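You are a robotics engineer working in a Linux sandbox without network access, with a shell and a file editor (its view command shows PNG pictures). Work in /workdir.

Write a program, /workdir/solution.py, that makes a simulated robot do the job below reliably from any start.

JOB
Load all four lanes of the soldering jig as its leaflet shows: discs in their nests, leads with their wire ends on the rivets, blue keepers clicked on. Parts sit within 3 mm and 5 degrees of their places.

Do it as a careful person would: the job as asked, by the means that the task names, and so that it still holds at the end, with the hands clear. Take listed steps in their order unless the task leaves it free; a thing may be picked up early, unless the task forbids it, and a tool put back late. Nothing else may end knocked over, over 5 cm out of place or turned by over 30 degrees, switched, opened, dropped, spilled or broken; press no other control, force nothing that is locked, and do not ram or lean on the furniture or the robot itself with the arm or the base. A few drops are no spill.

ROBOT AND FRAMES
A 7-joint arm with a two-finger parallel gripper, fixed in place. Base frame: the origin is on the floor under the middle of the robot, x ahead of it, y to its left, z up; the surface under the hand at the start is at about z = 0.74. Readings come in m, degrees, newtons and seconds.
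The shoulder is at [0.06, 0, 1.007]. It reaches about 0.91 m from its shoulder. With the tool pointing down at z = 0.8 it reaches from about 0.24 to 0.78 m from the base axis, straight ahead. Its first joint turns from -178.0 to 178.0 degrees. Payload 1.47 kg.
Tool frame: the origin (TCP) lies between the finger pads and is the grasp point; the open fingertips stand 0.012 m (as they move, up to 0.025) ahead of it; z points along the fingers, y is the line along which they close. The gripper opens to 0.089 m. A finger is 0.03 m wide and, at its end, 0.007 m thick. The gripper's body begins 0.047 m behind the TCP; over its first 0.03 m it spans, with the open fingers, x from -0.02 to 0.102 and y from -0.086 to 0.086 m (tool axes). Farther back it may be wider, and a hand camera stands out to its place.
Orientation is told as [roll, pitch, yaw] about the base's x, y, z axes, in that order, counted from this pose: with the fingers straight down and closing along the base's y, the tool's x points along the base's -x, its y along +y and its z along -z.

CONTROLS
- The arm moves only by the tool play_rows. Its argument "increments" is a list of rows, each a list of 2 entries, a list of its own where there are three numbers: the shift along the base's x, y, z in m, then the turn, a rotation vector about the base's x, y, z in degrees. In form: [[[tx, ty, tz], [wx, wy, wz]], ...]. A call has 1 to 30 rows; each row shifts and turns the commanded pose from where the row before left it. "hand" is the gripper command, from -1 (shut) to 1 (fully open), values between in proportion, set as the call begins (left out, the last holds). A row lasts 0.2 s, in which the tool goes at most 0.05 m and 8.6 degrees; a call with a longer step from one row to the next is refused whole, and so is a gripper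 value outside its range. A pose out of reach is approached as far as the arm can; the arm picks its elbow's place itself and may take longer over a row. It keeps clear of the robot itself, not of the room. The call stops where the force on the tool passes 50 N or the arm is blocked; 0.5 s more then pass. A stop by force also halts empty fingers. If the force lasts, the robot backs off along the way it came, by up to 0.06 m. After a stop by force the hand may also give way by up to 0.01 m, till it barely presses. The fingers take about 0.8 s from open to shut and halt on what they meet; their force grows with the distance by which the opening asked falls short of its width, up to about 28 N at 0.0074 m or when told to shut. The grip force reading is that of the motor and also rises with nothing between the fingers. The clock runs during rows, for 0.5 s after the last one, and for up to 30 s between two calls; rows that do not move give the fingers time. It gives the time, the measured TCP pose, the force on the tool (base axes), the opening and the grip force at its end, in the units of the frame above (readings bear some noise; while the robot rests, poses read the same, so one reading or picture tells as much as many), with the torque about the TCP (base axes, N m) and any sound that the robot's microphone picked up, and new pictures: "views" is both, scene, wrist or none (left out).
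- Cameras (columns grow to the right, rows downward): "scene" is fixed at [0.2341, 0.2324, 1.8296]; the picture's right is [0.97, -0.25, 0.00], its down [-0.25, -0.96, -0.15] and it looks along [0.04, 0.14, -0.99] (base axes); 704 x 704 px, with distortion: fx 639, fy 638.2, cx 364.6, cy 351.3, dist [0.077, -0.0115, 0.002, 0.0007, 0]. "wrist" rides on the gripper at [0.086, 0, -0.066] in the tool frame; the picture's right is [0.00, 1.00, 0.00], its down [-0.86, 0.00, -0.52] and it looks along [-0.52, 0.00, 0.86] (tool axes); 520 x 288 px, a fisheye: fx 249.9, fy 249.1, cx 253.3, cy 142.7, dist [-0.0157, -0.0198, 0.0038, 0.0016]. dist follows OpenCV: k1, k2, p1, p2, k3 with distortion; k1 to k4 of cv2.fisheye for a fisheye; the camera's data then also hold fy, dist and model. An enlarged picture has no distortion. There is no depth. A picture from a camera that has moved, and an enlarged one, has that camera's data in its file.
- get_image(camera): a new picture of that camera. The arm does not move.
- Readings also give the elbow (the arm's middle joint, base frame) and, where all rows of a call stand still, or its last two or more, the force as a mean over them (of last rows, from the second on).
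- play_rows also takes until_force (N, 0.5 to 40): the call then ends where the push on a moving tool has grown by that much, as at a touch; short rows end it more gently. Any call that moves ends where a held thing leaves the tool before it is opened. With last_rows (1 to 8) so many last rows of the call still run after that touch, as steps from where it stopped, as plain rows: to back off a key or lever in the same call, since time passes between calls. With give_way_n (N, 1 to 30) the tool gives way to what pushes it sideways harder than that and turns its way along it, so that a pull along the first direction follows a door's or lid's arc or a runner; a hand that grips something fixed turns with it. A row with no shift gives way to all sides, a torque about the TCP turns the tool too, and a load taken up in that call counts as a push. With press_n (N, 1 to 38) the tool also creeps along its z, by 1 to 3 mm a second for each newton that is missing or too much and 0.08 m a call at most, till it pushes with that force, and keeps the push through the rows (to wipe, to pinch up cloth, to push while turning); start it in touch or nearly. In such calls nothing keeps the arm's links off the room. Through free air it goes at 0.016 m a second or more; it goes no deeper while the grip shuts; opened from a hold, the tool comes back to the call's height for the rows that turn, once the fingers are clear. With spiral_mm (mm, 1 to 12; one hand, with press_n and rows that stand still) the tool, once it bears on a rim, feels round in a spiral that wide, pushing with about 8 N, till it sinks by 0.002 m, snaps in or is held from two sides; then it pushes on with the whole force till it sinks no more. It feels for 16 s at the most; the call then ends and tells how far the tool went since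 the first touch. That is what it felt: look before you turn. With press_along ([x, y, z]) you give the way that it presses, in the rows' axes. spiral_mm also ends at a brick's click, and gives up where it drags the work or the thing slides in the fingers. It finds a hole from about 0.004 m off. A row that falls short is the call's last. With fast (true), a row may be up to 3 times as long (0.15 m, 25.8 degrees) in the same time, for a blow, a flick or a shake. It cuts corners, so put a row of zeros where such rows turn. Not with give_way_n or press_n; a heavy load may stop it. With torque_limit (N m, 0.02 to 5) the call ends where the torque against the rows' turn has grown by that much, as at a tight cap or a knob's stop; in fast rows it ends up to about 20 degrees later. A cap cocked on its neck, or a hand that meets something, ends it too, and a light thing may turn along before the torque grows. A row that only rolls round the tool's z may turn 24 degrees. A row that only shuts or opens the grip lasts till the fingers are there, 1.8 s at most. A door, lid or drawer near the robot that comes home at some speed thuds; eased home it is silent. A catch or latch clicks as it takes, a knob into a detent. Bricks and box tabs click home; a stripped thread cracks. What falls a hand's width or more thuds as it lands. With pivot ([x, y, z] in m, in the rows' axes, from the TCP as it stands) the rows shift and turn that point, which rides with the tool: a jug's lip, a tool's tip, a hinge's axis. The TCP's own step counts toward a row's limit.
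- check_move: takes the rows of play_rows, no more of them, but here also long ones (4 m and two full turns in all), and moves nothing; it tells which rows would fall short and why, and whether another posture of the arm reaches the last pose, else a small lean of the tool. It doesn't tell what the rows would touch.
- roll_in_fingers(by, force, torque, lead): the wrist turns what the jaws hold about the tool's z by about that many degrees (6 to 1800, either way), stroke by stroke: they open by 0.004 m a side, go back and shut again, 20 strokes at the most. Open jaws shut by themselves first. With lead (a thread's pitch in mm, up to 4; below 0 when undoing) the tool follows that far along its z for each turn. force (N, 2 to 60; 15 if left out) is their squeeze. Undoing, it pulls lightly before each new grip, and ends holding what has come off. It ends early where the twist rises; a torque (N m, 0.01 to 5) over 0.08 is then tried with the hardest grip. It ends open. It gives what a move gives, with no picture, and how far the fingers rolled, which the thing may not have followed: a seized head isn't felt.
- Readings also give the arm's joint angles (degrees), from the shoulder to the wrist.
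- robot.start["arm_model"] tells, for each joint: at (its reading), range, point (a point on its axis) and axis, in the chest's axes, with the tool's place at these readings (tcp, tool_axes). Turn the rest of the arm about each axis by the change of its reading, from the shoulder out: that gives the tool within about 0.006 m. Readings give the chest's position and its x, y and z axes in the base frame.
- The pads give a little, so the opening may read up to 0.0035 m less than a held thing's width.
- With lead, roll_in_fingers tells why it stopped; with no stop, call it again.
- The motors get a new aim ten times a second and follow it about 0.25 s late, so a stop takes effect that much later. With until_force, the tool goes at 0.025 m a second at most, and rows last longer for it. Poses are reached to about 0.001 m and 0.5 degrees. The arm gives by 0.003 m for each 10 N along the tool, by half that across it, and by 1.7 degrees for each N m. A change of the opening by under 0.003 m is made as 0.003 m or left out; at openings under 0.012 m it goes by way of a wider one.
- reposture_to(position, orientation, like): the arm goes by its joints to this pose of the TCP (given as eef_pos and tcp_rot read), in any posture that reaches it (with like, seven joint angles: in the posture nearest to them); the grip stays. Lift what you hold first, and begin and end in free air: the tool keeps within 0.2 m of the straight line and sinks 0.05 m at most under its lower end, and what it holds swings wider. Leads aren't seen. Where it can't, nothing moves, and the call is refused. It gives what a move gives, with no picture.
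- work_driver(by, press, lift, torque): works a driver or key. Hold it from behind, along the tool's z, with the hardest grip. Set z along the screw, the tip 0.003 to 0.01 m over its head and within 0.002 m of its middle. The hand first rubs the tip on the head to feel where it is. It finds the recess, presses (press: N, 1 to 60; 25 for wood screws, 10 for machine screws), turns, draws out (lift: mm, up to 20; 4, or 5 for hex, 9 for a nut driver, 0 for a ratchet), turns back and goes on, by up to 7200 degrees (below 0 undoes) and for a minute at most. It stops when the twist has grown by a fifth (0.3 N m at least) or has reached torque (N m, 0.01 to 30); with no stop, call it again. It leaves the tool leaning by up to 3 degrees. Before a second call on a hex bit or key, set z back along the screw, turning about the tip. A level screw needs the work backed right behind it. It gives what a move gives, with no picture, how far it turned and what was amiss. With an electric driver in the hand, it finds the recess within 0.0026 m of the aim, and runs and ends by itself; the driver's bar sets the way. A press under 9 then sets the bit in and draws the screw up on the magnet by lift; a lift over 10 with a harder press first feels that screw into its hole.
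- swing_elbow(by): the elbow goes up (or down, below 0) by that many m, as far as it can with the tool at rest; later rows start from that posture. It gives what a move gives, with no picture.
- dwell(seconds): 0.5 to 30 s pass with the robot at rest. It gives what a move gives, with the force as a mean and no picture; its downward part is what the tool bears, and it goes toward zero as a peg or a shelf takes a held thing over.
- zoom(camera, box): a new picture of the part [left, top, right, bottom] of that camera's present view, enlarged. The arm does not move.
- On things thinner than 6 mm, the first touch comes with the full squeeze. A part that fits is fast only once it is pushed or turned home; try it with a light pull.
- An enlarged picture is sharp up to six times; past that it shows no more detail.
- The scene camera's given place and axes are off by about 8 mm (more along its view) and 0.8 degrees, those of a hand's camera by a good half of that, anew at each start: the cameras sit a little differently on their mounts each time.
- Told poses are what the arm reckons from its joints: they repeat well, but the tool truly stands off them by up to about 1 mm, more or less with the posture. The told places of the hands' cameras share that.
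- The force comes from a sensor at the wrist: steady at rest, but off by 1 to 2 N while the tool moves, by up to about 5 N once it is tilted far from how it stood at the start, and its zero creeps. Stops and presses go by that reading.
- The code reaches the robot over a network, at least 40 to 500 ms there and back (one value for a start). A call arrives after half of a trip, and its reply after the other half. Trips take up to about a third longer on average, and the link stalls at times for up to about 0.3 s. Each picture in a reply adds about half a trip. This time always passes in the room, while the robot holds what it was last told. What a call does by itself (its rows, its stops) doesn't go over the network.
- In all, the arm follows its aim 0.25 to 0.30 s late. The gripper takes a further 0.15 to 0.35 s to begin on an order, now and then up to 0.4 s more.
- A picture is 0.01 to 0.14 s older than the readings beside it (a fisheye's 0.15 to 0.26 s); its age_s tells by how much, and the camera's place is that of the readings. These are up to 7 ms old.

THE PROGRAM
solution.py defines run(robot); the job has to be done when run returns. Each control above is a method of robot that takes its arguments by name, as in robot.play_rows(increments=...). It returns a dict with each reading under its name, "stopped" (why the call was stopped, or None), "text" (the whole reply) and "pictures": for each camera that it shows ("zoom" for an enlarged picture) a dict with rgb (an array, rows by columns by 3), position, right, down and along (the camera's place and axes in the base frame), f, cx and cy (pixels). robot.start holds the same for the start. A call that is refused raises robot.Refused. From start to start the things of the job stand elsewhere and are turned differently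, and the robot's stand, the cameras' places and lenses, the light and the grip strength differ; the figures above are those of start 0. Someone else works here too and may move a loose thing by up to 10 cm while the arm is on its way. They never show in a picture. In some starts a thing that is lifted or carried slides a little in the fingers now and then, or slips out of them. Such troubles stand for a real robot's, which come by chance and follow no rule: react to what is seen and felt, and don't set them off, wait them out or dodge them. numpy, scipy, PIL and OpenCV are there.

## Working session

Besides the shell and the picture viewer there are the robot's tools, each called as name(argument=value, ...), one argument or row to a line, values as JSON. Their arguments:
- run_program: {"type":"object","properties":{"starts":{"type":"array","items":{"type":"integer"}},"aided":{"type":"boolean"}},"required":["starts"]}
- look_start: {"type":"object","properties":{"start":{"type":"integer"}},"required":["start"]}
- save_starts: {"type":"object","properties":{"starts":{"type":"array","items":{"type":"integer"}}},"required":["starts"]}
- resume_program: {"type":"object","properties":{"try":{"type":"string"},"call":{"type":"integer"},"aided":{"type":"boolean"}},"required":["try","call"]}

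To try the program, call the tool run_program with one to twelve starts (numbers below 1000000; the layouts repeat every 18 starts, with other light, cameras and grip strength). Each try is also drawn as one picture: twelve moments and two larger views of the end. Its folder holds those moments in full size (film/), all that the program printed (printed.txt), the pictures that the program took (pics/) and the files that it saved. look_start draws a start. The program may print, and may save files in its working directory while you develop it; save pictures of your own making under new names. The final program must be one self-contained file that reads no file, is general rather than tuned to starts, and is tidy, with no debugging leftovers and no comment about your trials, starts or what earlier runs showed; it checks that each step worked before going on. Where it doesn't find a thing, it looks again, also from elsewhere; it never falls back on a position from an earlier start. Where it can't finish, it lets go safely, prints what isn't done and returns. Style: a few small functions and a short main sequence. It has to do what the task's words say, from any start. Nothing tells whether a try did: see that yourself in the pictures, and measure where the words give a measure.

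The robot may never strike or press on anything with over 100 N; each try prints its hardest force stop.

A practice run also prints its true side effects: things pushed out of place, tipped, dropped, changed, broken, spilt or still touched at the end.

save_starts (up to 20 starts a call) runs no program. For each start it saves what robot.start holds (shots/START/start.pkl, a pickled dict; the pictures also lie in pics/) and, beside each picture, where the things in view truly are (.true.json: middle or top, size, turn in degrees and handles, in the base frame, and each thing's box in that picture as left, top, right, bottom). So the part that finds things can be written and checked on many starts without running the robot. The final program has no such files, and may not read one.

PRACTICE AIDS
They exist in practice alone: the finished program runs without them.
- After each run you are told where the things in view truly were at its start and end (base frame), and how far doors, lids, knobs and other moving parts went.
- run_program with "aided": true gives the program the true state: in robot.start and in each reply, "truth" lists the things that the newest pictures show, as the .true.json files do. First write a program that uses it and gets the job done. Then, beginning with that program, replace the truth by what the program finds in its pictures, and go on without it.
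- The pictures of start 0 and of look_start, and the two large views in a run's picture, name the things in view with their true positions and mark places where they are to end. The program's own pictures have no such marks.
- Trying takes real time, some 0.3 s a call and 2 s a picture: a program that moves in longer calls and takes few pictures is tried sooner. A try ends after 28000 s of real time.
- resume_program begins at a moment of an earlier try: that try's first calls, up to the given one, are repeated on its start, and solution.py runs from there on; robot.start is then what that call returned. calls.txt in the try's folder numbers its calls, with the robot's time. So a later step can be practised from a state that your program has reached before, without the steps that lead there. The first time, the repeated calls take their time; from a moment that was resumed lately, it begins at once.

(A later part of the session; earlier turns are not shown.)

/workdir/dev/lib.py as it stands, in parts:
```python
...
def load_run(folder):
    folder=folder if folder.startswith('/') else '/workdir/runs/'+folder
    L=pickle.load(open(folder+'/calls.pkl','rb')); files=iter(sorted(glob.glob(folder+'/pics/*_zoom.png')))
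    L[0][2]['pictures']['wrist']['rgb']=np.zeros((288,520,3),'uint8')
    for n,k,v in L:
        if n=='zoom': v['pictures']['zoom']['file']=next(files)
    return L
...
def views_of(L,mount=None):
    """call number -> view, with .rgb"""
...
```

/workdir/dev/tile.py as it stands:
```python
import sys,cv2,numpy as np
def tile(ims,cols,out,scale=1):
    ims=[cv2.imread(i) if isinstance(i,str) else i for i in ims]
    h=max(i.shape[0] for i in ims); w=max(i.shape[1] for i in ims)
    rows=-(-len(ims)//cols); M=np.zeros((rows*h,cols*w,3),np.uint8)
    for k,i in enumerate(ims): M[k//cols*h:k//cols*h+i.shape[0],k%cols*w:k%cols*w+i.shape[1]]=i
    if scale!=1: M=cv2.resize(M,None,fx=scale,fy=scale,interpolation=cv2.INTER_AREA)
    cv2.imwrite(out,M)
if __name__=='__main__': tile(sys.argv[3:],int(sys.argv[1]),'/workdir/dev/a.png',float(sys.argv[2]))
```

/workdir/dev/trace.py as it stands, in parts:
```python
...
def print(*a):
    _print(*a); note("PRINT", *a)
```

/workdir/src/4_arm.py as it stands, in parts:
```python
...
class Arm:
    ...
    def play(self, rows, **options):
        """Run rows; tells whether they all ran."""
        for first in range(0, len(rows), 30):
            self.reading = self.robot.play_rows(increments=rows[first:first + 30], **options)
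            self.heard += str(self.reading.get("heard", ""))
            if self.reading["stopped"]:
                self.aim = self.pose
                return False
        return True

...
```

run_program(
  starts=[7,14,17,11],
)

```text
start 7: the program ran to its end; ended at 1301 s after 562 calls; force stops 0; side effects: none; picture: runs/014_start7/film.png
truly, at the start (base frame, m): black holder disc middle [0.564, -0.187, 0.751], turned -140.0 degrees; straight holder lead middle [0.378, 0.248, 0.766], turned -89.0 degrees; black holder disc middle [0.687, -0.281, 0.751], turned -55.0 degrees; straight holder lead middle [0.379, 0.206, 0.766], turned -89.0 degrees; black holder disc middle [0.379, -0.318, 0.751], turned -35.0 degrees; straight holder lead middle [0.38, 0.164, 0.766], turned -89.0 degrees; black holder disc middle [0.455, -0.287, 0.751], turned -143.0 degrees; straight holder lead middle [0.371, 0.0, 0.757], turned -23.0 degrees; blue keeper middle [0.462, -0.215, 0.747], turned 158.0 degrees; blue keeper middle [0.243, -0.239, 0.747], turned 69.0 degrees; blue keeper middle [0.53, -0.256, 0.747], turned 111.0 degrees; blue keeper middle [0.373, -0.235, 0.747], turned -135.0 degrees; leaflet middle [0.746, 0.041, 0.873], turned -89.0 degrees; lead rest middle [0.344, 0.184, 0.754], turned -89.0 degrees
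truly, at the end (base frame, m): black holder disc middle [0.56, -0.07, 0.773], turned -180.0 degrees; straight holder lead middle [0.4, -0.123, 0.77], turned -90.0 degrees; black holder disc middle [0.56, -0.123, 0.773], turned 180.0 degrees; straight holder lead middle [0.4, -0.07, 0.77], turned -90.0 degrees; black holder disc middle [0.561, 0.034, 0.773], turned -180.0 degrees; straight holder lead middle [0.4, 0.034, 0.77], turned -90.0 degrees; black holder disc middle [0.56, -0.018, 0.773], turned 177.0 degrees; straight holder lead middle [0.4, -0.019, 0.77], turned -90.0 degrees; blue keeper middle [0.472, 0.033, 0.785], turned -90.0 degrees; blue keeper middle [0.472, -0.071, 0.785], turned -90.0 degrees; blue keeper middle [0.472, -0.019, 0.785], turned -90.0 degrees; blue keeper middle [0.467, -0.123, 0.785], turned -178.0 degrees; lead rest middle [0.344, 0.184, 0.754], turned -89.0 degrees
Trying again: the lead is 6.2 mm and 2.6 degrees off its place.
Trying again: the keeper did not click.
Trying again: the fingers met something on their way to the keeper.
Trying again: the keeper did not click.
Trying again: the keeper did not click.
Trying again: the keeper is 5.7 mm and 88.3 degrees off its place.
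Trying again: no keeper can be taken to a lane.
Trying again: no keeper can be taken to a lane.
Traceback (most recent call last):
  File "solution.py", line 1269, in run
    try: _run(_Rec(robot))
         ~~~~^^^^^^^^^^^^^
  File "solution.py", line 1213, in run
    load(arm, bench, KEEPER, [])
    ~~~~^^^^^^^^^^^^^^^^^^^^^^^^
  File "solution.py", line 1204, in load
    raise Trouble(f"the {kind.name}s could not all be loaded")
<run_path>.Trouble: the keepers could not all be loaded

sim 1301 cpu 288 calls 563 pics 173

start 14: the program ran to its end; ended at 1092 s after 548 calls; force stops 0; side effects: none; picture: runs/014_start14/film.png
truly, at the start (base frame, m): black holder disc middle [0.399, 0.057, 0.751], turned 65.0 degrees; straight holder lead middle [0.147, 0.57, 0.766], turned -44.0 degrees; black holder disc middle [0.724, 0.376, 0.751], turned -5.0 degrees; straight holder lead middle [0.106, 0.654, 0.747], turned -48.0 degrees; black holder disc middle [0.615, 0.407, 0.751], turned 108.0 degrees; straight holder lead middle [0.208, 0.512, 0.766], turned -44.0 degrees; black holder disc middle [0.531, 0.291, 0.751], turned 19.0 degrees; straight holder lead middle [0.238, 0.482, 0.766], turned -44.0 degrees; blue keeper middle [0.367, 0.107, 0.747], turned 100.0 degrees; blue keeper middle [0.414, 0.202, 0.747], turned 146.0 degrees; blue keeper middle [0.611, 0.252, 0.747], turned -157.0 degrees; blue keeper middle [0.476, 0.246, 0.747], turned -46.0 degrees
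truly, at the end (base frame, m): black holder disc middle [0.409, 0.526, 0.773], turned -135.0 degrees; straight holder lead middle [0.368, 0.339, 0.77], turned -45.0 degrees; black holder disc middle [0.519, 0.416, 0.773], turned -135.0 degrees; straight holder lead middle [0.294, 0.412, 0.77], turned -45.0 degrees; black holder disc middle [0.482, 0.453, 0.773], turned -135.0 degrees; straight holder lead middle [0.405, 0.302, 0.77], turned -45.0 degrees; black holder disc middle [0.445, 0.489, 0.773], turned -135.0 degrees; straight holder lead middle [0.332, 0.375, 0.77], turned -45.0 degrees; blue keeper middle [0.456, 0.353, 0.785], turned 135.0 degrees; blue keeper middle [0.383, 0.426, 0.785], turned -45.0 degrees; blue keeper middle [0.346, 0.463, 0.785], turned 135.0 degrees; blue keeper middle [0.419, 0.39, 0.785], turned -45.0 degrees
Trying again: the lead is 5.8 mm and 2.7 degrees off its place.
Trying again: the lead is 5.7 mm and 2.6 degrees off its place.
Trying again: the lead is 18.8 mm and 0.2 degrees off its place.
Trying again: the arm was stopped (stopped in row 17: the held thing left the tool; the commanded pose is now the measured one).
Trying again: the arm was stopped (stopped in row 12: the held thing left the tool; the commanded pose is now the measured one).
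Trying again: the fingers met something on their way to the keeper.
Trying again: the arm was stopped (stopped in row 7: the held thing left the tool; the commanded pose is now the measured one).
Trying again: the keeper did not click.
sim 1092 cpu 184 calls 549 pics 156

start 17: the program ran to its end; ended at 1214 s after 307 calls; force stops 0; side effects: none; picture: runs/014_start17/film.png
truly, at the start (base frame, m): black holder disc middle [0.561, 0.232, 0.751], turned -65.0 degrees; straight holder lead middle [0.131, 0.743, 0.747], turned -58.0 degrees; black holder disc middle [0.495, 0.351, 0.751], turned 150.0 degrees; straight holder lead middle [0.195, 0.632, 0.766], turned -43.0 degrees; black holder disc middle [0.413, 0.257, 0.751], turned -120.0 degrees; straight holder lead middle [0.226, 0.603, 0.766], turned -43.0 degrees; black holder disc middle [0.604, 0.307, 0.751], turned 53.0 degrees; straight holder lead middle [0.257, 0.575, 0.766], turned -43.0 degrees; blue keeper middle [0.417, 0.169, 0.747], turned 10.0 degrees; blue keeper middle [0.6, 0.382, 0.747], turned 87.0 degrees; blue keeper middle [0.486, 0.24, 0.747], turned 56.0 degrees; blue keeper middle [0.47, 0.155, 0.747], turned -127.0 degrees; lead rest middle [0.187, 0.592, 0.754], turned -43.0 degrees
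truly, at the end (base frame, m): black holder disc middle [0.522, 0.481, 0.761], turned 163.0 degrees; straight holder lead middle [0.131, 0.743, 0.747], turned -58.0 degrees; black holder disc middle [0.518, 0.559, 0.773], turned -135.0 degrees; straight holder lead middle [0.195, 0.632, 0.766], turned -43.0 degrees; black holder disc middle [0.481, 0.596, 0.773], turned -136.0 degrees; straight holder lead middle [0.226, 0.603, 0.766], turned -43.0 degrees; black holder disc middle [0.444, 0.632, 0.773], turned -134.0 degrees; straight holder lead middle [0.257, 0.575, 0.766], turned -43.0 degrees; blue keeper middle [0.417, 0.169, 0.747], turned 10.0 degrees; blue keeper middle [0.6, 0.382, 0.747], turned 87.0 degrees; blue keeper middle [0.486, 0.24, 0.747], turned 56.0 degrees; blue keeper middle [0.47, 0.155, 0.747], turned -127.0 degrees; lead rest middle [0.187, 0.592, 0.754], turned -43.0 degrees
Trying again: the disc is not where it was.
Trying again: no disc can be taken to a lane.
Trying again: no disc can be taken to a lane.
Trying again: no disc can be taken to a lane.
Trying again: no disc can be taken to a lane.
Trying again: no disc can be taken to a lane.
Trying again: no disc can be taken to a lane.
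Trying again: no disc can be taken to a lane.
Trying again: no disc can be taken to a lane.
Trying again: no disc can be taken to a lane.
Trying again: no disc can be taken to a lane.
Traceback (most recent call last):
  File "solution.py", line 1269, in run
    try: _run(_Rec(robot))
         ~~~~^^^^^^^^^^^^^
  File "solution.py", line 1211, in run
    load(arm, bench, DISC, [LEAD])
    ~~~~^^^^^^^^^^^^^^^^^^^^^^^^^^
  File "solution.py", line 1204, in load
    raise Trouble(f"the {kind.name}s could not all be loaded")
<run_path>.Trouble: the discs could not all be loaded

sim 1213 cpu 775 calls 308 pics 155

start 11: the program ran to its end; ended at 1079 s after 539 calls; force stops 0; side effects: none; picture: runs/014_start11/film.png
truly, at the start (base frame, m): black holder disc middle [0.603, 0.407, 0.751], turned 5.0 degrees; straight holder lead middle [0.134, 0.676, 0.766], turned -64.0 degrees; black holder disc middle [0.644, 0.361, 0.751], turned 116.0 degrees; straight holder lead middle [0.153, 0.638, 0.766], turned -64.0 degrees; black holder disc middle [0.47, 0.227, 0.751], turned 119.0 degrees; straight holder lead middle [0.172, 0.601, 0.766], turned -64.0 degrees; black holder disc middle [0.456, 0.562, 0.751], turned -48.0 degrees; straight holder lead middle [0.284, 0.508, 0.757], turned -39.0 degrees; blue keeper middle [0.433, 0.289, 0.747], turned -143.0 degrees; blue keeper middle [0.378, 0.223, 0.747], turned 24.0 degrees; blue keeper middle [0.399, 0.137, 0.747], turned -168.0 degrees; blue keeper middle [0.499, 0.324, 0.747], turned -87.0 degrees; lead rest middle [0.131, 0.604, 0.754], turned -64.0 degrees; yellow tray middle [-0.131, 0.697, 0.755], turned -45.0 degrees
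truly, at the end (base frame, m): black holder disc middle [0.409, 0.525, 0.773], turned -137.0 degrees; straight holder lead middle [0.37, 0.336, 0.77], turned -45.0 degrees; black holder disc middle [0.373, 0.562, 0.773], turned -134.0 degrees; straight holder lead middle [0.295, 0.41, 0.77], turned -45.0 degrees; black holder disc middle [0.446, 0.488, 0.773], turned -139.0 degrees; straight holder lead middle [0.333, 0.374, 0.77], turned -45.0 degrees; black holder disc middle [0.483, 0.451, 0.773], turned -135.0 degrees; straight holder lead middle [0.259, 0.448, 0.77], turned -45.0 degrees; blue keeper middle [0.458, 0.197, 0.747], turned -138.0 degrees; blue keeper middle [0.378, 0.223, 0.747], turned 24.0 degrees; blue keeper middle [0.399, 0.137, 0.747], turned -168.0 degrees; blue keeper middle [0.499, 0.324, 0.75], turned 127.0 degrees
Trying again: the lead is 7.3 mm and 2.4 degrees off its place.
Trying again: the lead is 7.0 mm and 2.7 degrees off its place.
Trying again: the lead is 7.6 mm and 2.6 degrees off its place.
Trying again: the lead is 6.7 mm and 2.6 degrees off its place.
Trying again: the fingers did not shut squarely on the keeper.
Trying again: the fingers did not shut squarely on the keeper.
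Trying again: the fingers did not shut squarely on the keeper.
Trying again: the fingers did not shut squarely on the keeper.
Trying again: the fingers did not shut squarely on the keeper.
Trying again: the fingers met something on their way to the keeper.
Trying again: the fingers did not shut squarely on the keeper.
Trying again: the fingers did not shut squarely on the keeper.
Trying again: the fingers did not shut squarely on the keeper.
Trying again: the fingers met something on their way to the keeper.
Trying again: the fingers did not shut squarely on the keeper.
Trying again: the fingers did not shut squarely on the keeper.
Trying again: the fingers did not shut squarely on the keeper.
Traceback (most recent call last):
  File "solution.py", line 1269, in run
    try: _run(_Rec(robot))
         ~~~~^^^^^^^^^^^^^
  File "solution.py", line 1213, in run
    load(arm, bench, KEEPER, [])
    ~~~~^^^^^^^^^^^^^^^^^^^^^^^^
  File "solution.py", line 1204, in load
    raise Trouble(f"the {kind.name}s could not all be loaded")
<run_path>.Trouble: the keepers could not all be loaded

sim 1079 cpu 270 calls 540 pics 174
```

```bash
cd /workdir; sed -n '/DDDDllll/,$p' runs/014_start7/log.txt | grep -v ' jig ' | sed 's/  */ /g; s/\. /  /g; s/stopped in row/row/; s/: the force on the tool ch//; s/play_rows//' | cut -c1-135 | head -150
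```

```text
 245.5 SURVEY #119 DDDDllllkkkk
 265.2 examine #123 [-8.1 -0.8 -4.6] [0  1.1 0.3] like 0.36
 265.2 MOVE lead c3.2 o14 lane None pick [289 12 -1 84] put [505 6 -14 23] from [-147 -66 14] to [ -32 -244]
 275.8 picked w 9.3 [ 0  0  -0.5] [-0.2 0.1 0  ]
 280.0 steady [ 0  -0.6 -0  ] [ 0  -0  0.] 0.70 slid [ 4  -0.6 1.3] [-0  1.5 -0  ] 0.77
 280.0 hold #130 [ 0  -0.6 -0  ] [ 0  -0  0.] w 9.3
 295.1 examine #138 [ 1.2 0.6 -0.5] [-0  -0.4 -0.3] like 0.60
 295.1 MOVE lead c0.1 o14 lane -78 pick [378 0 0 -40] put [331 0 0 22] from [-205 291 26] to [-185 -78]
 303.8 picked w 9.3 [-0.2 0  -0.7] [-0.3 0.1 0.2]
 309.1 steady [ 0  -0.8 -0  ] [-0  -0  0.1] 0.48 slid [-0.3 -1.4 -1.2] [-0  0.4 0.4] 0.60
 309.1 hold #145 [-0.3 -1.4 -1.2] [-0  0.4 0.4] w 9.3
 312.1 call 147  {'until_force': 3} row 4: the force on the tool [0.3686, -0.1221, 0.8035] [0.2, 0.7, -0.8] None
 320.2 examine #153 [-1.7 0  -0.6] [-0  0.2 -0.1] like 0.49
 320.2 seat [-1.1 0.4 -0.5] [ 0  0.2 -0.1]
 329.6 examine #157 [ 0.7 -0  0.3] [ 0  -0  -0.2] like 0.68
 329.6 MOVE lead c0.1 o14 lane -26 pick [353 0 0 -35] put [315 0 0 13] from [-204 249 26] to [-185 -26]
 338.5 picked w 9.3 [-0.1 0  -0.5] [ 0.2 -0.2 0.2]
 342.9 steady [ 0  -1.1 -0  ] [-0  -0  0.2] 0.54 slid [ 2.1 -1.9 -0.3] [-0  0.9 0.6] 0.58
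 342.9 hold #164 [ 0  -1.1 -0  ] [-0  -0  0.2] w 9.3
 346.6 call 166  {'until_force': 3} row 5: the force on the tool [0.3677, -0.0712, 0.7901] [0.3, -0.3, -0.6] None
 354.8 examine #172 [-0  0.1 0.5] [-0  0.3 -0.1] like 0.56
 354.8 seat [0.2 0.3 0.7] [ 0  0.3 -0  ]
 363.4 examine #176 [ 0.3 -0  0  ] [0  0.4 0.2] like 0.69
 363.4 MOVE lead c0.1 o14 lane 26 pick [330 0 0 -29] put [308 0 0 4] from [-204 207 26] to [-185 26]
 372.3 picked w 9.3 [-0.2 0  -0.4] [-0.2 0  -0  ]
 375.9 steady [ 0  -1.2 -0  ] [ 0  -0  0.2] 0.51 slid [ 1.5 -1.3 -0.4] [-0  0.8 0.3] 0.61
 375.9 hold #183 [ 1.5 -1.3 -0.4] [-0  0.8 0.3] w 9.3
 379.0 call 185  {'until_force': 3} row 4: the force on the tool [0.3656, -0.0184, 0.8025] [-0.1, 0.3, -0.9] None
 387.2 examine #191 [-0.6 -0.3 11.1] [ 0  2.6 -0.2] like 0.61
 387.2 seat [-0.4 -0.2 11.3] [ 0  2.6 -0.2]
 387.2 PRINT Trying again: the lead is 6.2 mm and 2.6 degrees off its place.
 400.6 SURVEY #199 DDDDLLllkkkk
 420.1 examine #203 [ 0  0.1 -0.5] [ 0  0.5 -0.2] like 0.55
 420.1 MOVE lead c0.3 o14 lane 78 pick [293 0 3 4] put [294 0 0 -6] from [-185 25 40] to [-185 78]
 429.9 picked w 9.3 [ 0.4 -0  -0.3] [0  0.4 0.2]
 432.5 steady [ 0  -1.3 0  ] [-0  0  0.3] 0.58 slid [-1.3 -1.3 -1.4] [0  0.1 0.3] 0.63
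 432.5 hold #210 [ 0  -1.3 0  ] [-0  0  0.3] w 9.3
 436.4 call 212  {'until_force': 3} row 5: the force on the tool [0.3519, 0.0333, 0.7902] [0.2, -0.2, -0.9] None
 444.6 examine #218 [-1.2 0.8 -1  ] [-0  0.1 -0.2] like 0.54
 444.6 seat [-1.2 0.7 -0.5] [ 0  0.1 -0.3]
 451.9 examine #222 [-0  -2.1 -0.2] [0  0  0.1] like 0.71
 451.9 MOVE lead c0.1 o14 lane 26 pick [559 -1 1 21] put [308 0 0 4] from [ -25 -245 11] to [-185 26]
 460.5 picked w 9.3 [-0.4 0  0.1] [-0.3 -0.1 -0  ]
 464.3 steady [ 0  -0.9 -0  ] [ 0  -0  0.1] 0.51 slid [ 0.2 -1.1 -0.8] [0  0.3 0.2] 0.60
 464.3 hold #229 [ 0  -0.9 -0  ] [ 0  -0  0.1] w 9.3
 468.1 call 231  {'until_force': 3} row 5: the force on the tool [0.3678, -0.0193, 0.791] [-0.2, 0.5, -0.2] None
 476.5 examine #237 [-0.4 -0.1 0.5] [ 0  0.1 -0  ] like 0.52
 476.5 seat [-0.3 0.2 0.7] [0  0.2 0  ]
 489.1 SURVEY #244 DDDDLLLLkkkk
 509.0 examine #248 [ 0  -0.4 -1.2] [-0.3 -0  0  ] like 0.67
 509.0 MOVE keeper c0.0 o14 lane None pick [455 0 0 94] put [516 0 -62 0] from [ -15 -181 6] to [ 8 -261]
 519.2 picked w 16.0 [-0.2 -0  0.7] [ 0.1 0  -0.2]
 524.5 steady [-1.6 1  -1.8] [-0  -0  -0.] 0.60 slid [-1.8 0.7 -2.1] [-0.8 -0.1 0.9] 0.60
 524.5 hold #255 [-1.6 1  -1.8] [-0  -0  -0.] w 16.0
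 552.0 examine #265 [ 1.7 -2  0  ] [-0  0  -0.2] like 0.62
 552.0 MOVE keeper c0.0 o14 lane 78 pick [526 0 0 180] put [406 0 0 -5] from [ 8 -258 0] to [ 0 78]
 561.2 picked w 16.0 [ 0.3 0  -0  ] [-0  -0.1 0.4]
 569.2 steady [ 0  -0.9 -0.1] [-0  -0  0.7] 0.70 slid [ 0.2 -0.8 -0.2] [ 0.9 -2.6 0.2] 0.71
 569.2 hold #273 [ 0  -0.9 -0.1] [-0  -0  0.7] w 16.0
 572.4 call 275  {'until_force': 3} row 4: the force on the tool [0.4658, 0.0334, 0.8209] [0.5, 0.2, -0.3] None
 575.4 call 276  {'press_n': 12, 'spiral_mm': 4} row 5: it sank and bears agai [0.4653, 0.0327, 0.8117] [2.0, 0.2, -0.5] snap
 586.5 examine #283 [ 0.5 -0.2 0.1] [-0.7 1.4 0.3] like 0.70
 586.5 seat [0.3 0.3 0.3] [-0.7 1.4 0.4]
 586.5 PRINT Trying again: the keeper did not click.
 600.1 SURVEY #291 DDDDLLLLkkkk
 617.8 examine #295 [ 0  0.9 -1.6] [0  0  0.] like 0.68
 617.8 MOVE keeper c0.0 o14 lane None pick [545 0 0 49] put [516 0 -62 0] from [ 46 -216 6] to [ 38 -215]
 628.0 picked w 16.0 [ 0.3 0  -0.2] [-0.2 0  0.1]
 632.2 steady [-1.5 1  -1.2] [0.1 0  0.2] 0.62 slid [-1.5 1  -1.3] [ 0.3 -0  0  ] 0.62
 632.2 hold #302 [-1.5 1  -1.2] [0.1 0  0.2] w 16.0
 659.6 examine #312 [13  -3.4 14.4] [ -0.1 -99.7 0.8] like 0.45
 659.6 MOVE keeper c0.3 o14 lane None pick [537 1 10 0] put [515 0 -62 0] from [ 29 -206 14] to [ 51 -191]
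 671.1 call 315  {'until_force': 4} row 5: the force on the tool [0.5265, -0.2656, 0.7728] [0.0, 1.0, 0.4] None
 671.1 PRINT Trying again: the fingers met something on their way to the keeper.
 685.2 SURVEY #323 DDDDLLLLkkkk
 715.3 examine #329 [-0  0.9 0  ] [ 0  0  -0.1] like 0.59
 715.3 MOVE keeper c0.0 o14 lane 26 pick [524 0 0 180] put [406 0 0 3] from [ 36 -211 0] to [ 0 26]
 725.5 picked w 16.0 [0.1 0  1.1] [ 0.3 -0  0.5]
 733.3 steady [-0.3 -1.1 -0.9] [-0  0  0.6] 0.68 slid [ 0.2 -1  -0.5] [ 0.4 -2.5 0.5] 0.67
 733.3 hold #337 [-0.3 -1.1 -0.9] [-0  0  0.6] w 16.0
 736.5 call 339  {'until_force': 3} row 4: the force on the tool [0.4669, -0.0186, 0.8223] [-0.6, 0.8, 0.8] None
 739.7 call 340  {'press_n': 12, 'spiral_mm': 4} row 5: it sank and bears agai [0.4652, -0.0191, 0.8141] [-0.3, 0.9, 1.1] None
 742.1 call 341  {'press_n': 32} None [0.4668, -0.0193, 0.8107] [-14.9, -2.1, 30.7] snap
 750.6 examine #347 [ 0.2 -0.8 0.4] [-0.2 1  0.2] like 0.71
 750.6 seat [-0.1 -0  0.1] [-0.2 1  -0  ]
 759.7 examine #351 [-0  0.7 -1.5] [-0.3 -0  -0  ] like 0.71
 759.7 MOVE keeper c0.0 o14 lane None pick [314 0 0 30] put [491 0 -62 0] from [-240 -190 6] to [ -44 -286]
 769.4 picked w 16.0 [-0.2 -0  0.4] [-0  0.1 -0.1]
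 773.6 steady [-1.8 1  -1  ] [-0  0  -0.] 0.59 slid [-1.8 1  -1  ] [ 0.2 -0  -0.2] 0.59
 773.6 hold #358 [-1.8 1  -1  ] [-0  0  -0.] w 16.0
 800.7 examine #368 [ 3.3 -2.2 0  ] [-0  0  0.1] like 0.61
 800.7 MOVE keeper c0.0 o14 lane -26 pick [500 0 0 180] put [411 0 0 10] from [ -45 -283 0] to [ 0 -25]
 809.7 picked w 16.0 [-0.4 0  0.4] [0.3 0.3 0.4]
 816.5 steady [-0.2 -1.2 -0.4] [ 0  -0  0.8] 0.70 slid [ 0.3 -1  0  ] [ 0.7 -1  0.4] 0.70
 816.5 hold #375 [-0.2 -1.2 -0.4] [ 0  -0  0.8] w 16.0
 819.9 call 377  {'until_force': 3} row 5: the force on the tool [0.4665, -0.071, 0.821] [-0.9, 1.2, 1.2] None
 823.5 call 378  {'press_n': 12, 'spiral_mm': 4} row 5: it sank and bears agai [0.4654, -0.0713, 0.8131] [-0.6, 1.1, 2.0] None
 825.9 call 379  {'press_n': 32} None [0.4664, -0.0713, 0.8105] [-16.5, 1.3, 33.2] snap
 834.4 examine #385 [ 0.2 -0.6 -0.3] [ 0.3 -0  -0.2] like 0.73
 834.4 seat [ 0.1 0.1 -0.4] [ 0.3 -0  -0.3]
 845.5 examine #389 [ 0  -1.2 0.3] [-0.7 -0  0  ] like 0.68
 845.5 MOVE keeper c0.0 o14 lane None pick [377 0 0 171] put [516 0 -62 0] from [ -92 -198 6] to [ -7 -282]
 855.3 picked w 16.0 [ 0.1 -0  0.3] [ 0  -0.2 -0.2]
 863.1 steady [-1.8 1  -2.1] [0  0  0.1] 0.59 slid [-1.9 1  -2.2] [ 0.1 -0  0  ] 0.59
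 863.1 hold #397 [-1.8 1  -2.1] [0  0  0.1] w 16.0
 890.0 examine #407 [ 4.5 -1.6 -0  ] [ 0  0  -0.] like 0.56
 890.0 MOVE keeper c0.0 o14 lane -78 pick [524 0 0 180] put [424 0 0 17] from [ -10 -278 0] to [ 0 -78]
 899.2 picked w 16.0 [-0.2 0  -0.7] [-0  -0.1 0.7]
 905.8 steady [-0.7 -1  -1.1] [-0  -0  0.8] 0.70 slid [ 0.1 -0.8 -0.3] [ 0.7 -2.8 0.4] 0.68
 905.8 hold #414 [-0.7 -1  -1.1] [-0  -0  0.8] w 16.0
 909.1 call 416  {'until_force': 3} row 5: the force on the tool [0.4666, -0.1231, 0.82] [-0.1, 0.7, 0.1] None
 912.2 call 417  {'press_n': 12, 'spiral_mm': 4} row 5: it sank and bears agai [0.4657, -0.1231, 0.8123] [-0.4, 0.7, 0.4] None
 914.6 call 418  {'press_n': 32} None [0.466, -0.1237, 0.8107] [-15.6, 3.4, 33.0] snap
 916.6 call 419  {'hand': -0.3303370786516854} None [0.4667, -0.1239, 0.8103] [-0.5, 0.6, 2.6] pop
 923.3 examine #424 [-0.2 -0.4 1.3] [-0.7 0.4 -1.6] like 0.70
 923.3 seat [0  0.4 1.3] [-0.7 0.4 -1.5]
 923.3 PRINT Trying again: the keeper did not click.
 951.5 SURVEY #435 DDDDLLLLKKkk
 967.7 examine #439 [ 1.3 -8.9 6.1] [-1  0.7 0.9] like 0.69
 967.7 MOVE keeper c0.0 o14 lane 78 pick [408 -1 2 -4] put [406 0 0 -5] from [ 0 77 35] to [ 0 78]
 977.6 call 444  {} None [0.4663, 0.0327, 0.8325] [0.0, 1.2, -0.9] pop
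 977.6 picked w 16.0 [-0  0  -0.3] [ 0.1 0  -0.2]
 979.8 steady [-0.5 -1.1 -1.6] [-0  0  0.4] 0.72 slid [ 0.3 -0.8 -1.1] [ 1  -4.4 -0.3] 0.74
 979.8 hold #446 [-0.5 -1.1 -1.6] [-0  0  0.4] w 16.0
 983.0 call 448  {'until_force': 3} row 4: the force on the tool [0.4663, 0.0336, 0.8216] [-0.3, 0.8, -0.2] None
 986.2 call 449  {'press_n': 12, 'spiral_mm': 4} row 5: it sank and bears agai [0.466, 0.0326, 0.812] [1.1, 0.4, 0.5] snap
 997.0 examine #456 [ 0.8 -0.7 0.3] [-0.6 1.5 0.4] like 0.70
 997.0 seat [ 0.3 -0.1 0.1] [-0.5 1.5 0.4]
 997.0 PRINT Trying again: the keeper did not click.
1024.8 SURVEY #467 DDDDLLLLKKkk
1043.0 examine #471 [ 0.4 -7  -0.8] [-0.5 0.4 -0.9] like 0.70
1043.0 MOVE keeper c0.0 o14 lane 78 pick [408 0 1 -4] put [406 0 0 -5] from [ 0 77 34] to [ 0 78]
1053.4 call 476  {} None [0.4664, 0.0324, 0.8311] [-0.1, 0.9, -1.0] pop
1053.4 picked w 16.0 [-0.5 0  -0.7] [ 0.1 0  -0.2]
1055.6 steady [-0.2 -1.2 -1.3] [-0  0  0.1] 0.75 slid [ 0.7 -1  -0.7] [ 0.7 -3.9 -0.3] 0.73
1055.6 hold #478 [-0.2 -1.2 -1.3] [-0  0  0.1] w 16.0
1058.9 call 480  {'until_force': 3} row 5: the force on the tool [0.4657, 0.0331, 0.8205] [-0.1, 0.5, 0.1] None
1063.7 call 481  {'press_n': 12, 'spiral_mm': 4} row 5: it sank and bears agai [0.4656, 0.0317, 0.8125] [-0.1, 1.6, 1.8] None
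1066.1 call 482  {'press_n': 32} None [0.466, 0.0324, 0.8103] [-12.3, -2.6, 31.7] snap
1074.8 examine #488 [ 0.2 -0.7 -0.4] [-0.9 0.6 0.4] like 0.69
1074.8 seat [ 0.1 -0.2 0.4] [-0.9 0.7 0.6]
1074.8 MOVE keeper c0.0 o8 lane -78 pick [421 1 0 18] put [424 0 0 17] from [ 0 -67 25] to [ 0 -78]
1081.8 examine #492 [-3.6 -0.8 0.3] [ 4.3 6.6 86.5] like 0.35
1081.8 MOVE keeper c0.0 o8 lane -78 pick [430 -3 6 105] put [424 0 0 17] from [ -3 -67 25] to [ 0 -78]
1093.5 picked w 14.1 [-0.1 0  0.2] [ 0.4 -0  0.2]
1097.9 steady [-0.9 1  1.3] [-0  0  -0.3] 0.23 slid [-9.2 -0.6 -7.4] [ 1.3 5.7 -1.3] 0.34
1097.9 hold #499 [-9.2 -0.6 -7.4] [ 1.3 5.7 -1.3] w 14.1
1112.7 examine #508 [-6.1 -0.4 -0.7] [ 2.2 -1.3 91.6] like 0.68
1112.7 seat [ 5.7 -0.5 -0.7] [ -1.2 -2.2 -88.2]
1112.7 PRINT Trying again: the keeper is 5.7 mm and 88.3 degrees off its place.
```

```bash
cd /workdir; cat > dev/log.sh <<'E'
#!/bin/bash
# log.sh run from to [grep -v pattern]
awk -v a=$2 -v b=$3 '$1>=a && $1<=b' /workdir/runs/$1/log.txt | grep -Ev "${4:- jig | hold }" | sed 's/\. / /g; s/\.\]/]/g; s/-0 /0 /g; s/  */ /g; s/\[ /[/g; s/ \]/]/g; s/stopped in row/row/; s/: the force on the tool / F /; s/play_rows//; s/ None$//; s/PRINT Trying again://; s/.until_force.: /uf/' | cut -c1-135
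E
chmod +x dev/log.sh; dev/log.sh 014_start17 100 330; echo; dev/log.sh 014_start11 240 800 ' jig | hold |picked|examine' | head -70
```

```text
 173.0 SURVEY #57 llllkkkkddd
 202.0 examine #62 [-1 0.4 0] [0 0 -2.1] like 0.82
 202.0 MOVE disc c0.7 o14 lane 78 pick [613 -6 13 -156] put [752 -3 -14 -13] from [-24 -264 0] to [85 77]
 212.1 picked w 27.9 [0.3 0 -1] [0.1 -0.1 -0.2]
 223.6 steady [-0.8 0 -1.5] [0 0 -0.4] 0.60 slid [-1 0 -1.8] [-0.1 0 -0.4] 0.60
 227.5 call 72  {uf3} row 5 F [0.4539, 0.6407, 0.8066] [0.5, -0.1, 0.4]
 235.7 examine #78 [0.1 -0.3 -0.1] [-0.2 -0.1 0.9] like 0.71
 235.7 seat [0.3 0.1 0.5] [-0.2 -0.2 0.9]
 244.1 examine #82 [-0.3 -0.4 0] [0 0 -0.4] like 0.68
 244.1 MOVE disc c0.0 o14 lane 26 pick [445 11 -25 23] put [737 -5 -27 -10] from [-201 -166 0] to [85 25]
 254.4 picked w 27.9 [-0.3 0 0.5] [-0.1 0.1 -0.3]
 258.2 steady [-1.6 0.4 -1.2] [0 0 -1.5] 0.59 slid [-1.9 0.5 -1.8] [0.5 0.2 -1.5] 0.59
 270.5 examine #97 [0.9 -0.3 0.4] [-0.5 -0.4 -1.1] like 0.65
 270.5 seat [0.8 0 0.4] [-0.5 -0.3 -1.2]
 278.8 examine #101 [-0.6 0.1 0] [0 0 -0.2] like 0.71
 278.8 MOVE disc c0.0 o14 lane -26 pick [562 -25 -10 -68] put [730 -3 -27 -6] from [-74 -153 0] to [84 -26]
 288.8 picked w 27.9 [-0.5 0 -0.3] [0 -0.1 0.1]
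 293.0 steady [-0.7 -0.3 -3.8] [0 0 0.7] 0.59 slid [0.4 -0.2 -2.7] [-0.2 -3.5 0.5] 0.57
 305.1 examine #116 [0.8 -0.4 0.7] [-0.1 -0.6 -0.5] like 0.62
 305.1 seat [0.8 0 0.5] [-0.1 -0.6 -0.5]
 305.1  no disc can be taken to a lane.

 245.0 seat [-1 -0.6 0.1] [0 -0.1 0]
 253.2 MOVE lead c0.1 o14 lane -26 pick [592 0 0 -56] put [431 0 0 -9] from [-132 284 26] to [-184 -26]
 265.6 steady [0 -1.2 0] [0 0 0.3] 0.63 slid [1.1 -1.3 -0.6] [0 0.3 0.4] 0.62
 268.6 call 133  {uf3} row 3 F [0.31, 0.3518, 0.8028] [0.7, -0.2, 0.2]
 276.5 seat [2.4 -0.3 11.5] [0 2.4 -0.2]
 276.5  the lead is 7.3 mm and 2.4 degrees off its place.
 289.0 SURVEY #147 DDDDLlllkkkk
 308.9 MOVE lead c0.1 o14 lane 26 pick [627 0 0 -58] put [442 0 0 -16] from [-118 324 26] to [-184 26]
 322.4 steady [0 -0.9 0] [0 0 0.1] 0.60 slid [-0.4 -1 -0.8] [0 0.8 0.2] 0.58
 325.4 call 160  {uf3} row 4 F [0.2721, 0.3888, 0.8019] [0.9, -0.4, 0.1]
 333.3 seat [2.3 -0.3 11.8] [0 2.7 -0.2]
 333.3  the lead is 7.0 mm and 2.7 degrees off its place.
 345.6 SURVEY #174 DDDDLlllkkkk
 364.2 MOVE lead c0.1 o14 lane 78 pick [525 0 2 -16] put [459 0 0 -22] from [-123 91 20] to [-184 78]
 376.1 steady [0 -1.1 0] [0 0 0.2] 0.59 slid [1.5 -1.4 0.5] [0 0.9 0.3] 0.59
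 379.8 call 187  {uf3} row 5 F [0.2364, 0.4253, 0.7901] [1.3, -0.5, 1.6]
 387.7 seat [0.5 0.7 1] [0 0.3 -0.3]
 393.6 MOVE lead c0.3 o14 lane -26 pick [419 0 3 -10] put [416 0 0 -10] from [-182 -26 41] to [-184 -26]
 404.3 steady [0 -1.3 0] [0 0 0.3] 0.55 slid [-3.9 -1.3 -0.1] [0 -0.3 0.3] 0.66
 407.5 call 206  {uf3} row 3 F [0.3017, 0.3441, 0.8016] [1.0, -0.1, 0.3]
 415.4 seat [4.1 -0.3 11.5] [0 2.6 -0.1]
 415.4  the lead is 7.6 mm and 2.6 degrees off its place.
 427.8 SURVEY #220 DDDDLLllkkkk
 446.3 MOVE lead c0.3 o14 lane 26 pick [431 1 2 -17] put [428 0 0 -17] from [-182 25 41] to [-184 26]
 457.8 steady [0 -1.2 0] [0 0 0.2] 0.49 slid [2.6 -1.4 0.5] [0 1.4 0.4] 0.52
 461.3 call 233  {uf3} row 5 F [0.2616, 0.377, 0.7917] [1.2, 0.1, 0.3]
 469.2 seat [-1 0.3 0.4] [0 0.1 -0.1]
 474.9 MOVE lead c0.4 o14 lane -26 pick [434 0 2 -9] put [431 0 0 -9] from [-182 -25 40] to [-184 -26]
 485.8 steady [0 -1.1 0] [0 0 0.2] 0.62 slid [3.6 -0.8 0.6] [0 3.3 0.2] 0.64
 488.8 call 252  {uf3} row 4 F [0.3098, 0.3518, 0.8028] [1.0, -0.1, 0.1]
 496.7 seat [2.2 -0.3 11.3] [0 2.6 -0.2]
 496.7  the lead is 6.7 mm and 2.6 degrees off its place.
 509.0 SURVEY #266 DDDDLLLlkkkk
 526.1 MOVE lead c0.4 o14 lane -26 pick [449 0 2 -9] put [446 0 0 -9] from [-182 -26 41] to [-184 -26]
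 537.8 steady [0 -0.6 0] [0 0 -0.1] 0.41 slid [3.3 -0.8 0.3] [0 0.1 0] 0.45
 541.4 call 279  {uf3} row 5 F [0.3199, 0.3619, 0.7927] [0.6, 0.0, 0.6]
 549.3 seat [-0.1 0.4 0.5] [0 0.2 -0.1]
 560.7 SURVEY #292 DDDDLLLLkkkk
 578.7 MOVE keeper c0.0 o14 lane None pick [473 0 0 88] put [541 0 -62 0] from [-63 -168 6] to [-2 -239]
 588.9  the fingers did not shut squarely on the keeper.
 602.4 SURVEY #309 DDDDLLLLkkkk
 623.3 MOVE keeper c0.0 o14 lane None pick [534 0 0 146] put [541 0 -62 0] from [17 -186 6] to [9 -183]
 639.7 steady [-1.7 0.9 -2.2] [-0.1 0 -0.3] 0.60 slid [-1.8 0.7 -2.4] [-0.5 0 0] 0.60
 662.0 MOVE keeper c0.0 o14 lane 78 pick [551 0 0 177] put [551 0 0 -18] from [6 -181 0] to [0 78]
 669.1  the fingers did not shut squarely on the keeper.
 682.6 SURVEY #343 DDDDLLLLkkkk
 699.8 MOVE keeper c0.0 o14 lane 78 pick [550 0 0 177] put [551 0 0 -18] from [6 -181 0] to [0 78]
 709.0  the fingers did not shut squarely on the keeper.
 721.0 SURVEY #362 DDDDLLLLkkkk
 737.3 MOVE keeper c0.0 o14 lane 78 pick [551 0 0 177] put [551 0 0 -18] from [6 -181 0] to [0 78]
 746.3  the fingers did not shut squarely on the keeper.
 754.8 SURVEY #381 DDDDLLLLkkkk
 769.2 MOVE keeper c0.0 o14 lane 78 pick [550 0 0 177] put [551 0 0 -18] from [6 -181 0] to [0 78]
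 779.8  the fingers did not shut squarely on the keeper.
 789.3 SURVEY #399 DDDDLLLLkkkk
```

```bash
cd /workdir; dev/log.sh 014_start14 200 1100 ' jig | hold |picked|examine|press_n|SURVEY' | head -90
```

```text
 211.8 steady [-1.5 -0.8 -0.9] [0 0 0.7] 0.66 slid [-2 -0.7 -1.6] [0.6 2.5 0.7] 0.66
 214.9 call 108  {uf3} row 5 F [0.5257, 0.4219, 0.8012] [-0.5, -0.7, 0.4]
 221.8 seat [0.8 -0.1 0.4] [-0.9 -0.3 -0.1]
 252.1 MOVE lead c0.1 o14 lane -78 pick [503 0 0 -30] put [426 0 0 4] from [-176 208 25] to [-185 -78]
 264.0 steady [0 -0.7 0] [0 0 0.1] 0.55 slid [-1.6 -0.9 -0.4] [0 1.1 0.2] 0.54
 266.6 call 134  {uf3} row 4 F [0.382, 0.2785, 0.7993] [0.2, -0.5, -0.2]
 273.7 seat [1.3 -0.1 10.9] [0 2.7 -0.1]
 273.7  the lead is 5.8 mm and 2.7 degrees off its place.
 304.1 MOVE lead c0.1 o14 lane -26 pick [552 3 4 -37] put [426 0 0 -3] from [-176 292 26] to [-185 -26]
 316.1 steady [0 -0.8 0] [0 0 0.4] 0.35 slid [0.3 -0.7 0.2] [0 -1.3 -0.1] 0.46
 319.2 call 161  {uf3} row 5 F [0.345, 0.3162, 0.7915] [0.1, -0.1, -0.4]
 326.5 seat [-0.2 -0.2 -0.1] [0.1 -0.2 0.2]
 333.0 MOVE lead c0.1 o14 lane 26 pick [484 0 0 -25] put [431 0 0 -10] from [-175 166 26] to [-185 26]
 343.4 steady [0 -0.5 0] [0 0 0.1] 0.43 slid [-1.3 -0.7 -0.5] [0 0.8 0.2] 0.47
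 346.6 call 180  {uf3} row 5 F [0.3089, 0.3519, 0.7901] [0.2, -0.2, 0.4]
 353.8 seat [-0.8 -0.1 -0.5] [0 0 -0.2]
 360.9 MOVE lead c0.1 o14 lane 78 pick [633 1 1 -46] put [443 0 0 -16] from [-146 389 10] to [-185 77]
 371.6 steady [0 -0.4 0] [0 0 -0] 0.39 slid [0.2 -0.3 1.2] [0 1.7 -0.1] 0.40
 374.7 call 199  {uf3} row 5 F [0.2711, 0.3887, 0.79] [-0.2, -0.4, 0.2]
 381.8 seat [-0.4 0.2 0.4] [0 0.1 0]
 387.4 MOVE lead c0.3 o14 lane -78 pick [412 0 2 4] put [411 0 0 4] from [-184 -77 40] to [-185 -78]
 396.9 steady [0 -0.7 0] [0 0 0.2] 0.54 slid [-1.7 -0.7 -0.3] [0 1 0.2] 0.59
 399.5 call 218  {uf3} row 4 F [0.3715, 0.2681, 0.7995] [0.1, -0.4, 0.0]
 406.6 seat [0.9 0 10.7] [0 2.6 0.2]
 406.6  the lead is 5.7 mm and 2.6 degrees off its place.
 435.2 MOVE lead c0.4 o14 lane -78 pick [428 -1 7 4] put [426 0 0 4] from [-185 -78 36] to [-185 -78]
 446.1 steady [0 -2.1 0] [0 0 0.9] 0.35 slid [0.4 -1.3 1.1] [0 0.1 -0.1] 0.36
 448.8 call 245  {uf3} row 5 F [0.3815, 0.2791, 0.7983] [0.0, -0.5, 0.7]
 456.1 seat [-12.7 0.3 -14.4] [0 -0.2 -0.1]
 456.1  the lead is 18.8 mm and 0.2 degrees off its place.
 484.6 MOVE lead c0.1 o14 lane -78 pick [424 0 0 4] put [426 0 0 4] from [-187 -77 29] to [-185 -78]
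 495.1 steady [0 -0.4 0] [0 0 -0] 0.51 slid [1.9 -0.3 0.9] [0 3.6 -0.2] 0.50
 498.1 call 272  {uf3} row 5 F [0.3813, 0.2786, 0.7908] [0.4, -0.2, -0.2]
 505.2 seat [0.5 0.6 0.6] [0 0.1 -0.2]
 534.2 MOVE keeper c0.0 o14 lane None pick [607 0 0 87] put [541 0 -62 0] from [33 -269 6] to [-31 -269]
 548.1 steady [-1.4 0.6 -2.4] [-0.1 0 -0.2] 0.60 slid [-1.5 0.8 -2.5] [0.5 -0.1 -0.7] 0.61
 563.3 MOVE keeper c0.0 o14 lane 78 pick [556 0 0 -179] put [538 0 0 -13] from [-29 -269 0] to [0 77]
 585.0 call 312  {} row 17: the held thing left t [0.523, 0.2965, 0.8371] [0.4, -0.6, 0.2]
 585.0  the arm was stopped (row 17: the held thing left the tool; the commanded pose is now the measured one).
 614.5 MOVE keeper c0.0 o14 lane 78 pick [550 0 0 -134] put [538 0 0 -13] from [-3 -184 0] to [0 77]
 631.6 call 331  {} row 12: the held thing left t [0.4911, 0.3359, 0.8382] [0.3, -0.8, 0.3]
 631.6  the arm was stopped (row 12: the held thing left the tool; the commanded pose is now the measured one).
 660.6 MOVE keeper c0.0 o14 lane 78 pick [575 0 0 83] put [538 0 0 -13] from [35 -158 0] to [0 77]
 674.4 steady [-0.5 -0.6 0.3] [0 0 0.2] 0.69 slid [-0.4 -0.6 0.1] [0.6 -2.6 -0.2] 0.69
 676.9 call 352  {uf3} row 5 F [0.3429, 0.4564, 0.8209] [0.0, -1.4, 3.1]
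 696.1 seat [0.1 -0.1 0.3] [-0.7 0.7 0.4]
 709.8 MOVE keeper c0.0 o14 lane None pick [470 0 0 -166] put [541 0 -62 0] from [-50 -167 6] to [-2 -188]
 715.9 call 368  {uf4} row 5 F [0.4808, 0.2205, 0.7785] [0.0, -0.8, 1.7]
 715.9  the fingers met something on their way to the keeper.
 747.2 MOVE keeper c0.0 o14 lane None pick [421 0 0 25] put [541 0 -62 0] from [-147 -156 6] to [3 -161]
 754.4 call 384  {uf4} row 4 F [0.4254, 0.2125, 0.7651] [0.0, -0.8, 0.8]
 761.4 steady [-1.4 0.4 -2.9] [-0.1 0 -0.3] 0.61 slid [-1.5 0.3 -3.1] [-0.3 -0.1 -0.3] 0.61
 776.5 MOVE keeper c0.0 o14 lane 26 pick [553 0 0 179] put [528 0 0 -8] from [3 -159 0] to [0 25]
 792.1 steady [-0.5 -0.7 0.4] [0 0 -0.2] 0.72 slid [-0.2 -0.6 0.5] [0.3 -2.7 -0.3] 0.67
 794.7 call 407  {uf3} row 4 F [0.3775, 0.421, 0.8205] [0.0, -0.8, 0.3]
 807.5 seat [0.1 -0.1 0.1] [-0.7 0.6 0.1]
 815.4 MOVE keeper c0.0 o14 lane None pick [339 0 0 -9] put [516 0 -62 0] from [-246 -182 6] to [-44 -234]
 828.0 steady [-1.5 0.7 -2.8] [0 0 -0] 0.61 slid [-1.6 0.5 -2.9] [-0.3 0 0.2] 0.60
 843.5 MOVE keeper c0.0 o14 lane -26 pick [527 0 0 -180] put [523 0 0 -2] from [-45 -232 0] to [0 -26]
 863.0 call 442  {} row 7: the held thing left th [0.5324, 0.2334, 0.8372] [0.5, -0.2, 0.6]
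 863.0  the arm was stopped (row 7: the held thing left the tool; the commanded pose is now the measured one).
 901.3 MOVE keeper c0.0 o14 lane -26 pick [528 0 0 -169] put [523 0 0 -2] from [-40 -224 0] to [0 -26]
 921.4 steady [0.5 0.7 0.3] [0 0 -0.1] 0.70 slid [0.2 0.6 0.4] [-0.6 2.3 -0.5] 0.65
 924.0 call 466  {uf3} row 4 F [0.4137, 0.3841, 0.8201] [0.1, -0.6, 0.2]
 942.7 seat [-0.1 0.1 0.2] [0.6 -0.8 0.1]
 942.7  the keeper did not click.
 967.6 MOVE keeper c0.0 o14 lane -78 pick [537 0 0 178] put [524 0 0 4] from [0 -26 35] to [0 -78]
 981.2 call 491  {} None [0.4246, 0.3939, 0.8316] [0.6, -0.1, 0.0] pop
 987.9 steady [-1.4 -0.7 -0.6] [0 0 -0.2] 0.71 slid [-1 -0.5 -0.4] [0.6 -3.7 -0.5] 0.69
 990.4 call 495  {uf3} row 4 F [0.4513, 0.3484, 0.8202] [-0.1, -1.0, 0.1]
1005.4 seat [0.2 -0.1 0.2] [-0.7 0 -0.2]
1005.4 MOVE keeper c0.3 o14 lane None pick [470 0 0 -166] put [515 0 -62 0] from [-50 -167 6] to [-27 -182]
1016.0 MOVE keeper c0.3 o14 lane None pick [470 0 0 -166] put [515 0 -62 0] from [-50 -166 6] to [-27 -182]
1031.7 steady [-1.5 0.7 -2.7] [0 0 -0.1] 0.62 slid [-1.6 1 -2.8] [0.7 0.1 -0.6] 0.62
1036.9 MOVE keeper c0.0 o14 lane -26 pick [528 0 0 -180] put [523 0 0 -2] from [-27 -182 0] to [0 -26]
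1046.9 MOVE keeper c0.0 o14 lane -26 pick [528 0 0 180] put [523 0 0 -2] from [-26 -181 0] to [0 -26]
1062.5 steady [-0.6 -0.7 0.1] [0 0 0] 0.69 slid [-0.3 -0.6 0.2] [0.4 -2.2 -0.2] 0.67
1065.2 call 533  {uf3} row 4 F [0.4149, 0.3855, 0.8209] [0.7, -0.7, 0.6]
1080.6 seat [-0.1 0 0] [-0.2 0.4 -0.2]
1091.5 PRINT sim 1092 cpu 184 calls 549 pics 156
```

```bash
cd /workdir; dev/log.sh 014_start17 0 175; dev/log.sh 014_start11 655 712 xxx;  python3 - <<'E'
exec(open('/workdir/dev/lib.py').read())
L=load_run('014_start11')
for i in range(327,337):
    n,k,v=L[i]
    if n!='zoom': print(i,n,len(k.get('increments',[])),{a:b for a,b in k.items() if a!='increments'},v['time_s'],v['eef_pos'],v['tcp_rot'],v['ft_force'],v['width'],v['joint angles'][6])
a,V=views_of(L[:350]); ks=[k for k in V if 318<k<335]; print(ks)
L2=load_run('014_start17'); a,W=views_of(L2[:60]); k2=[k for k in W if k>18]; print(k2)
tile([V[k].rgb[:,:,::-1] for k in ks[-2:]]+[W[k].rgb[:,:,::-1] for k in k2[:10]],4,'/workdir/dev/a.png',.7)
E
```

```text
 35.2 SURVEY #18 llllkkkkdddd
 59.7 examine #22 [-0.6 -0.5 0] [0 0 -1.3] like 0.67
 59.7 MOVE disc c0.0 o14 lane 78 pick [553 27 0 89] put [747 -6 -26 -14] from [-112 -291 0] to [85 77]
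 71.1 picked w 27.9 [0 0 0.3] [0.1 -0.1 -0.1]
 74.9 steady [-1.3 0.1 -1.6] [0 0 -0] 0.75 slid [-2.3 0 -4.3] [-1.7 -0.7 -0.6] 0.72
 84.9  the disc is not where it was.
 173.0 SURVEY #57 llllkkkkddd
 662.0 examine #330 [2.6 -1.7 0] [0 0 -2.9] like 0.56
 662.0 MOVE keeper c0.0 o14 lane 78 pick [551 0 0 177] put [551 0 0 -18] from [6 -181 0] to [0 78]
 669.1  the fingers did not shut squarely on the keeper.
 682.6 SURVEY #343 DDDDLLLLkkkk
 699.8 examine #348 [-0.6 -0.5 0] [0 0 -0.3] like 0.53
 699.8 MOVE keeper c0.0 o14 lane 78 pick [550 0 0 177] put [551 0 0 -18] from [6 -181 0] to [0 78]
 709.0  the fingers did not shut squarely on the keeper.
328 play_rows 30 {} 661.0 [0.4955, 0.351, 0.8347] [0.2, 0.3, -116.7] [0.8, -0.6, 1.0] 0.03 -175.4
329 play_rows 24 {} 662.0 [0.4943, 0.3499, 0.835] [0.2, 0.3, -116.0] [0.9, -0.2, 0.3] 0.03 -175.4
331 play_rows 1 {'hand': -0.3303370786516854} 663.9 [0.4942, 0.35, 0.8349] [0.2, 0.3, -116.0] [0.7, -0.3, 0.5] 0.03 -175.4
332 play_rows 17 {} 665.3 [0.4931, 0.3496, 0.8349] [0.7, 0.3, -115.0] [0.6, -0.3, 0.6] 0.03 -175.2
333 play_rows 10 {'until_force': 4} 666.2 [0.4918, 0.3486, 0.8337] [0.7, 0.8, -114.0] [0.8, -0.4, 0.5] 0.03 -174.9
334 play_rows 1 {'hand': -1.0} 667.5 [0.4919, 0.3485, 0.8338] [0.7, 0.8, -114.0] [0.6, -0.1, 0.3] 0.0 -175.0
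335 play_rows 1 {'hand': -0.3303370786516854} 669.1 [0.492, 0.3485, 0.8338] [0.7, 0.8, -114.0] [0.7, -0.2, 0.5] 0.03 -175.0
336 play_rows 3 {} 670.4 [0.4899, 0.3475, 0.8602] [0.8, 0.8, -114.0] [0.8, -0.4, 0.3] 0.03 -175.4
[320, 327, 330]
[20, 22, 29, 35, 37, 41, 42, 44, 45, 47, 48, 50, 51, 53, 54, 56, 57]
```

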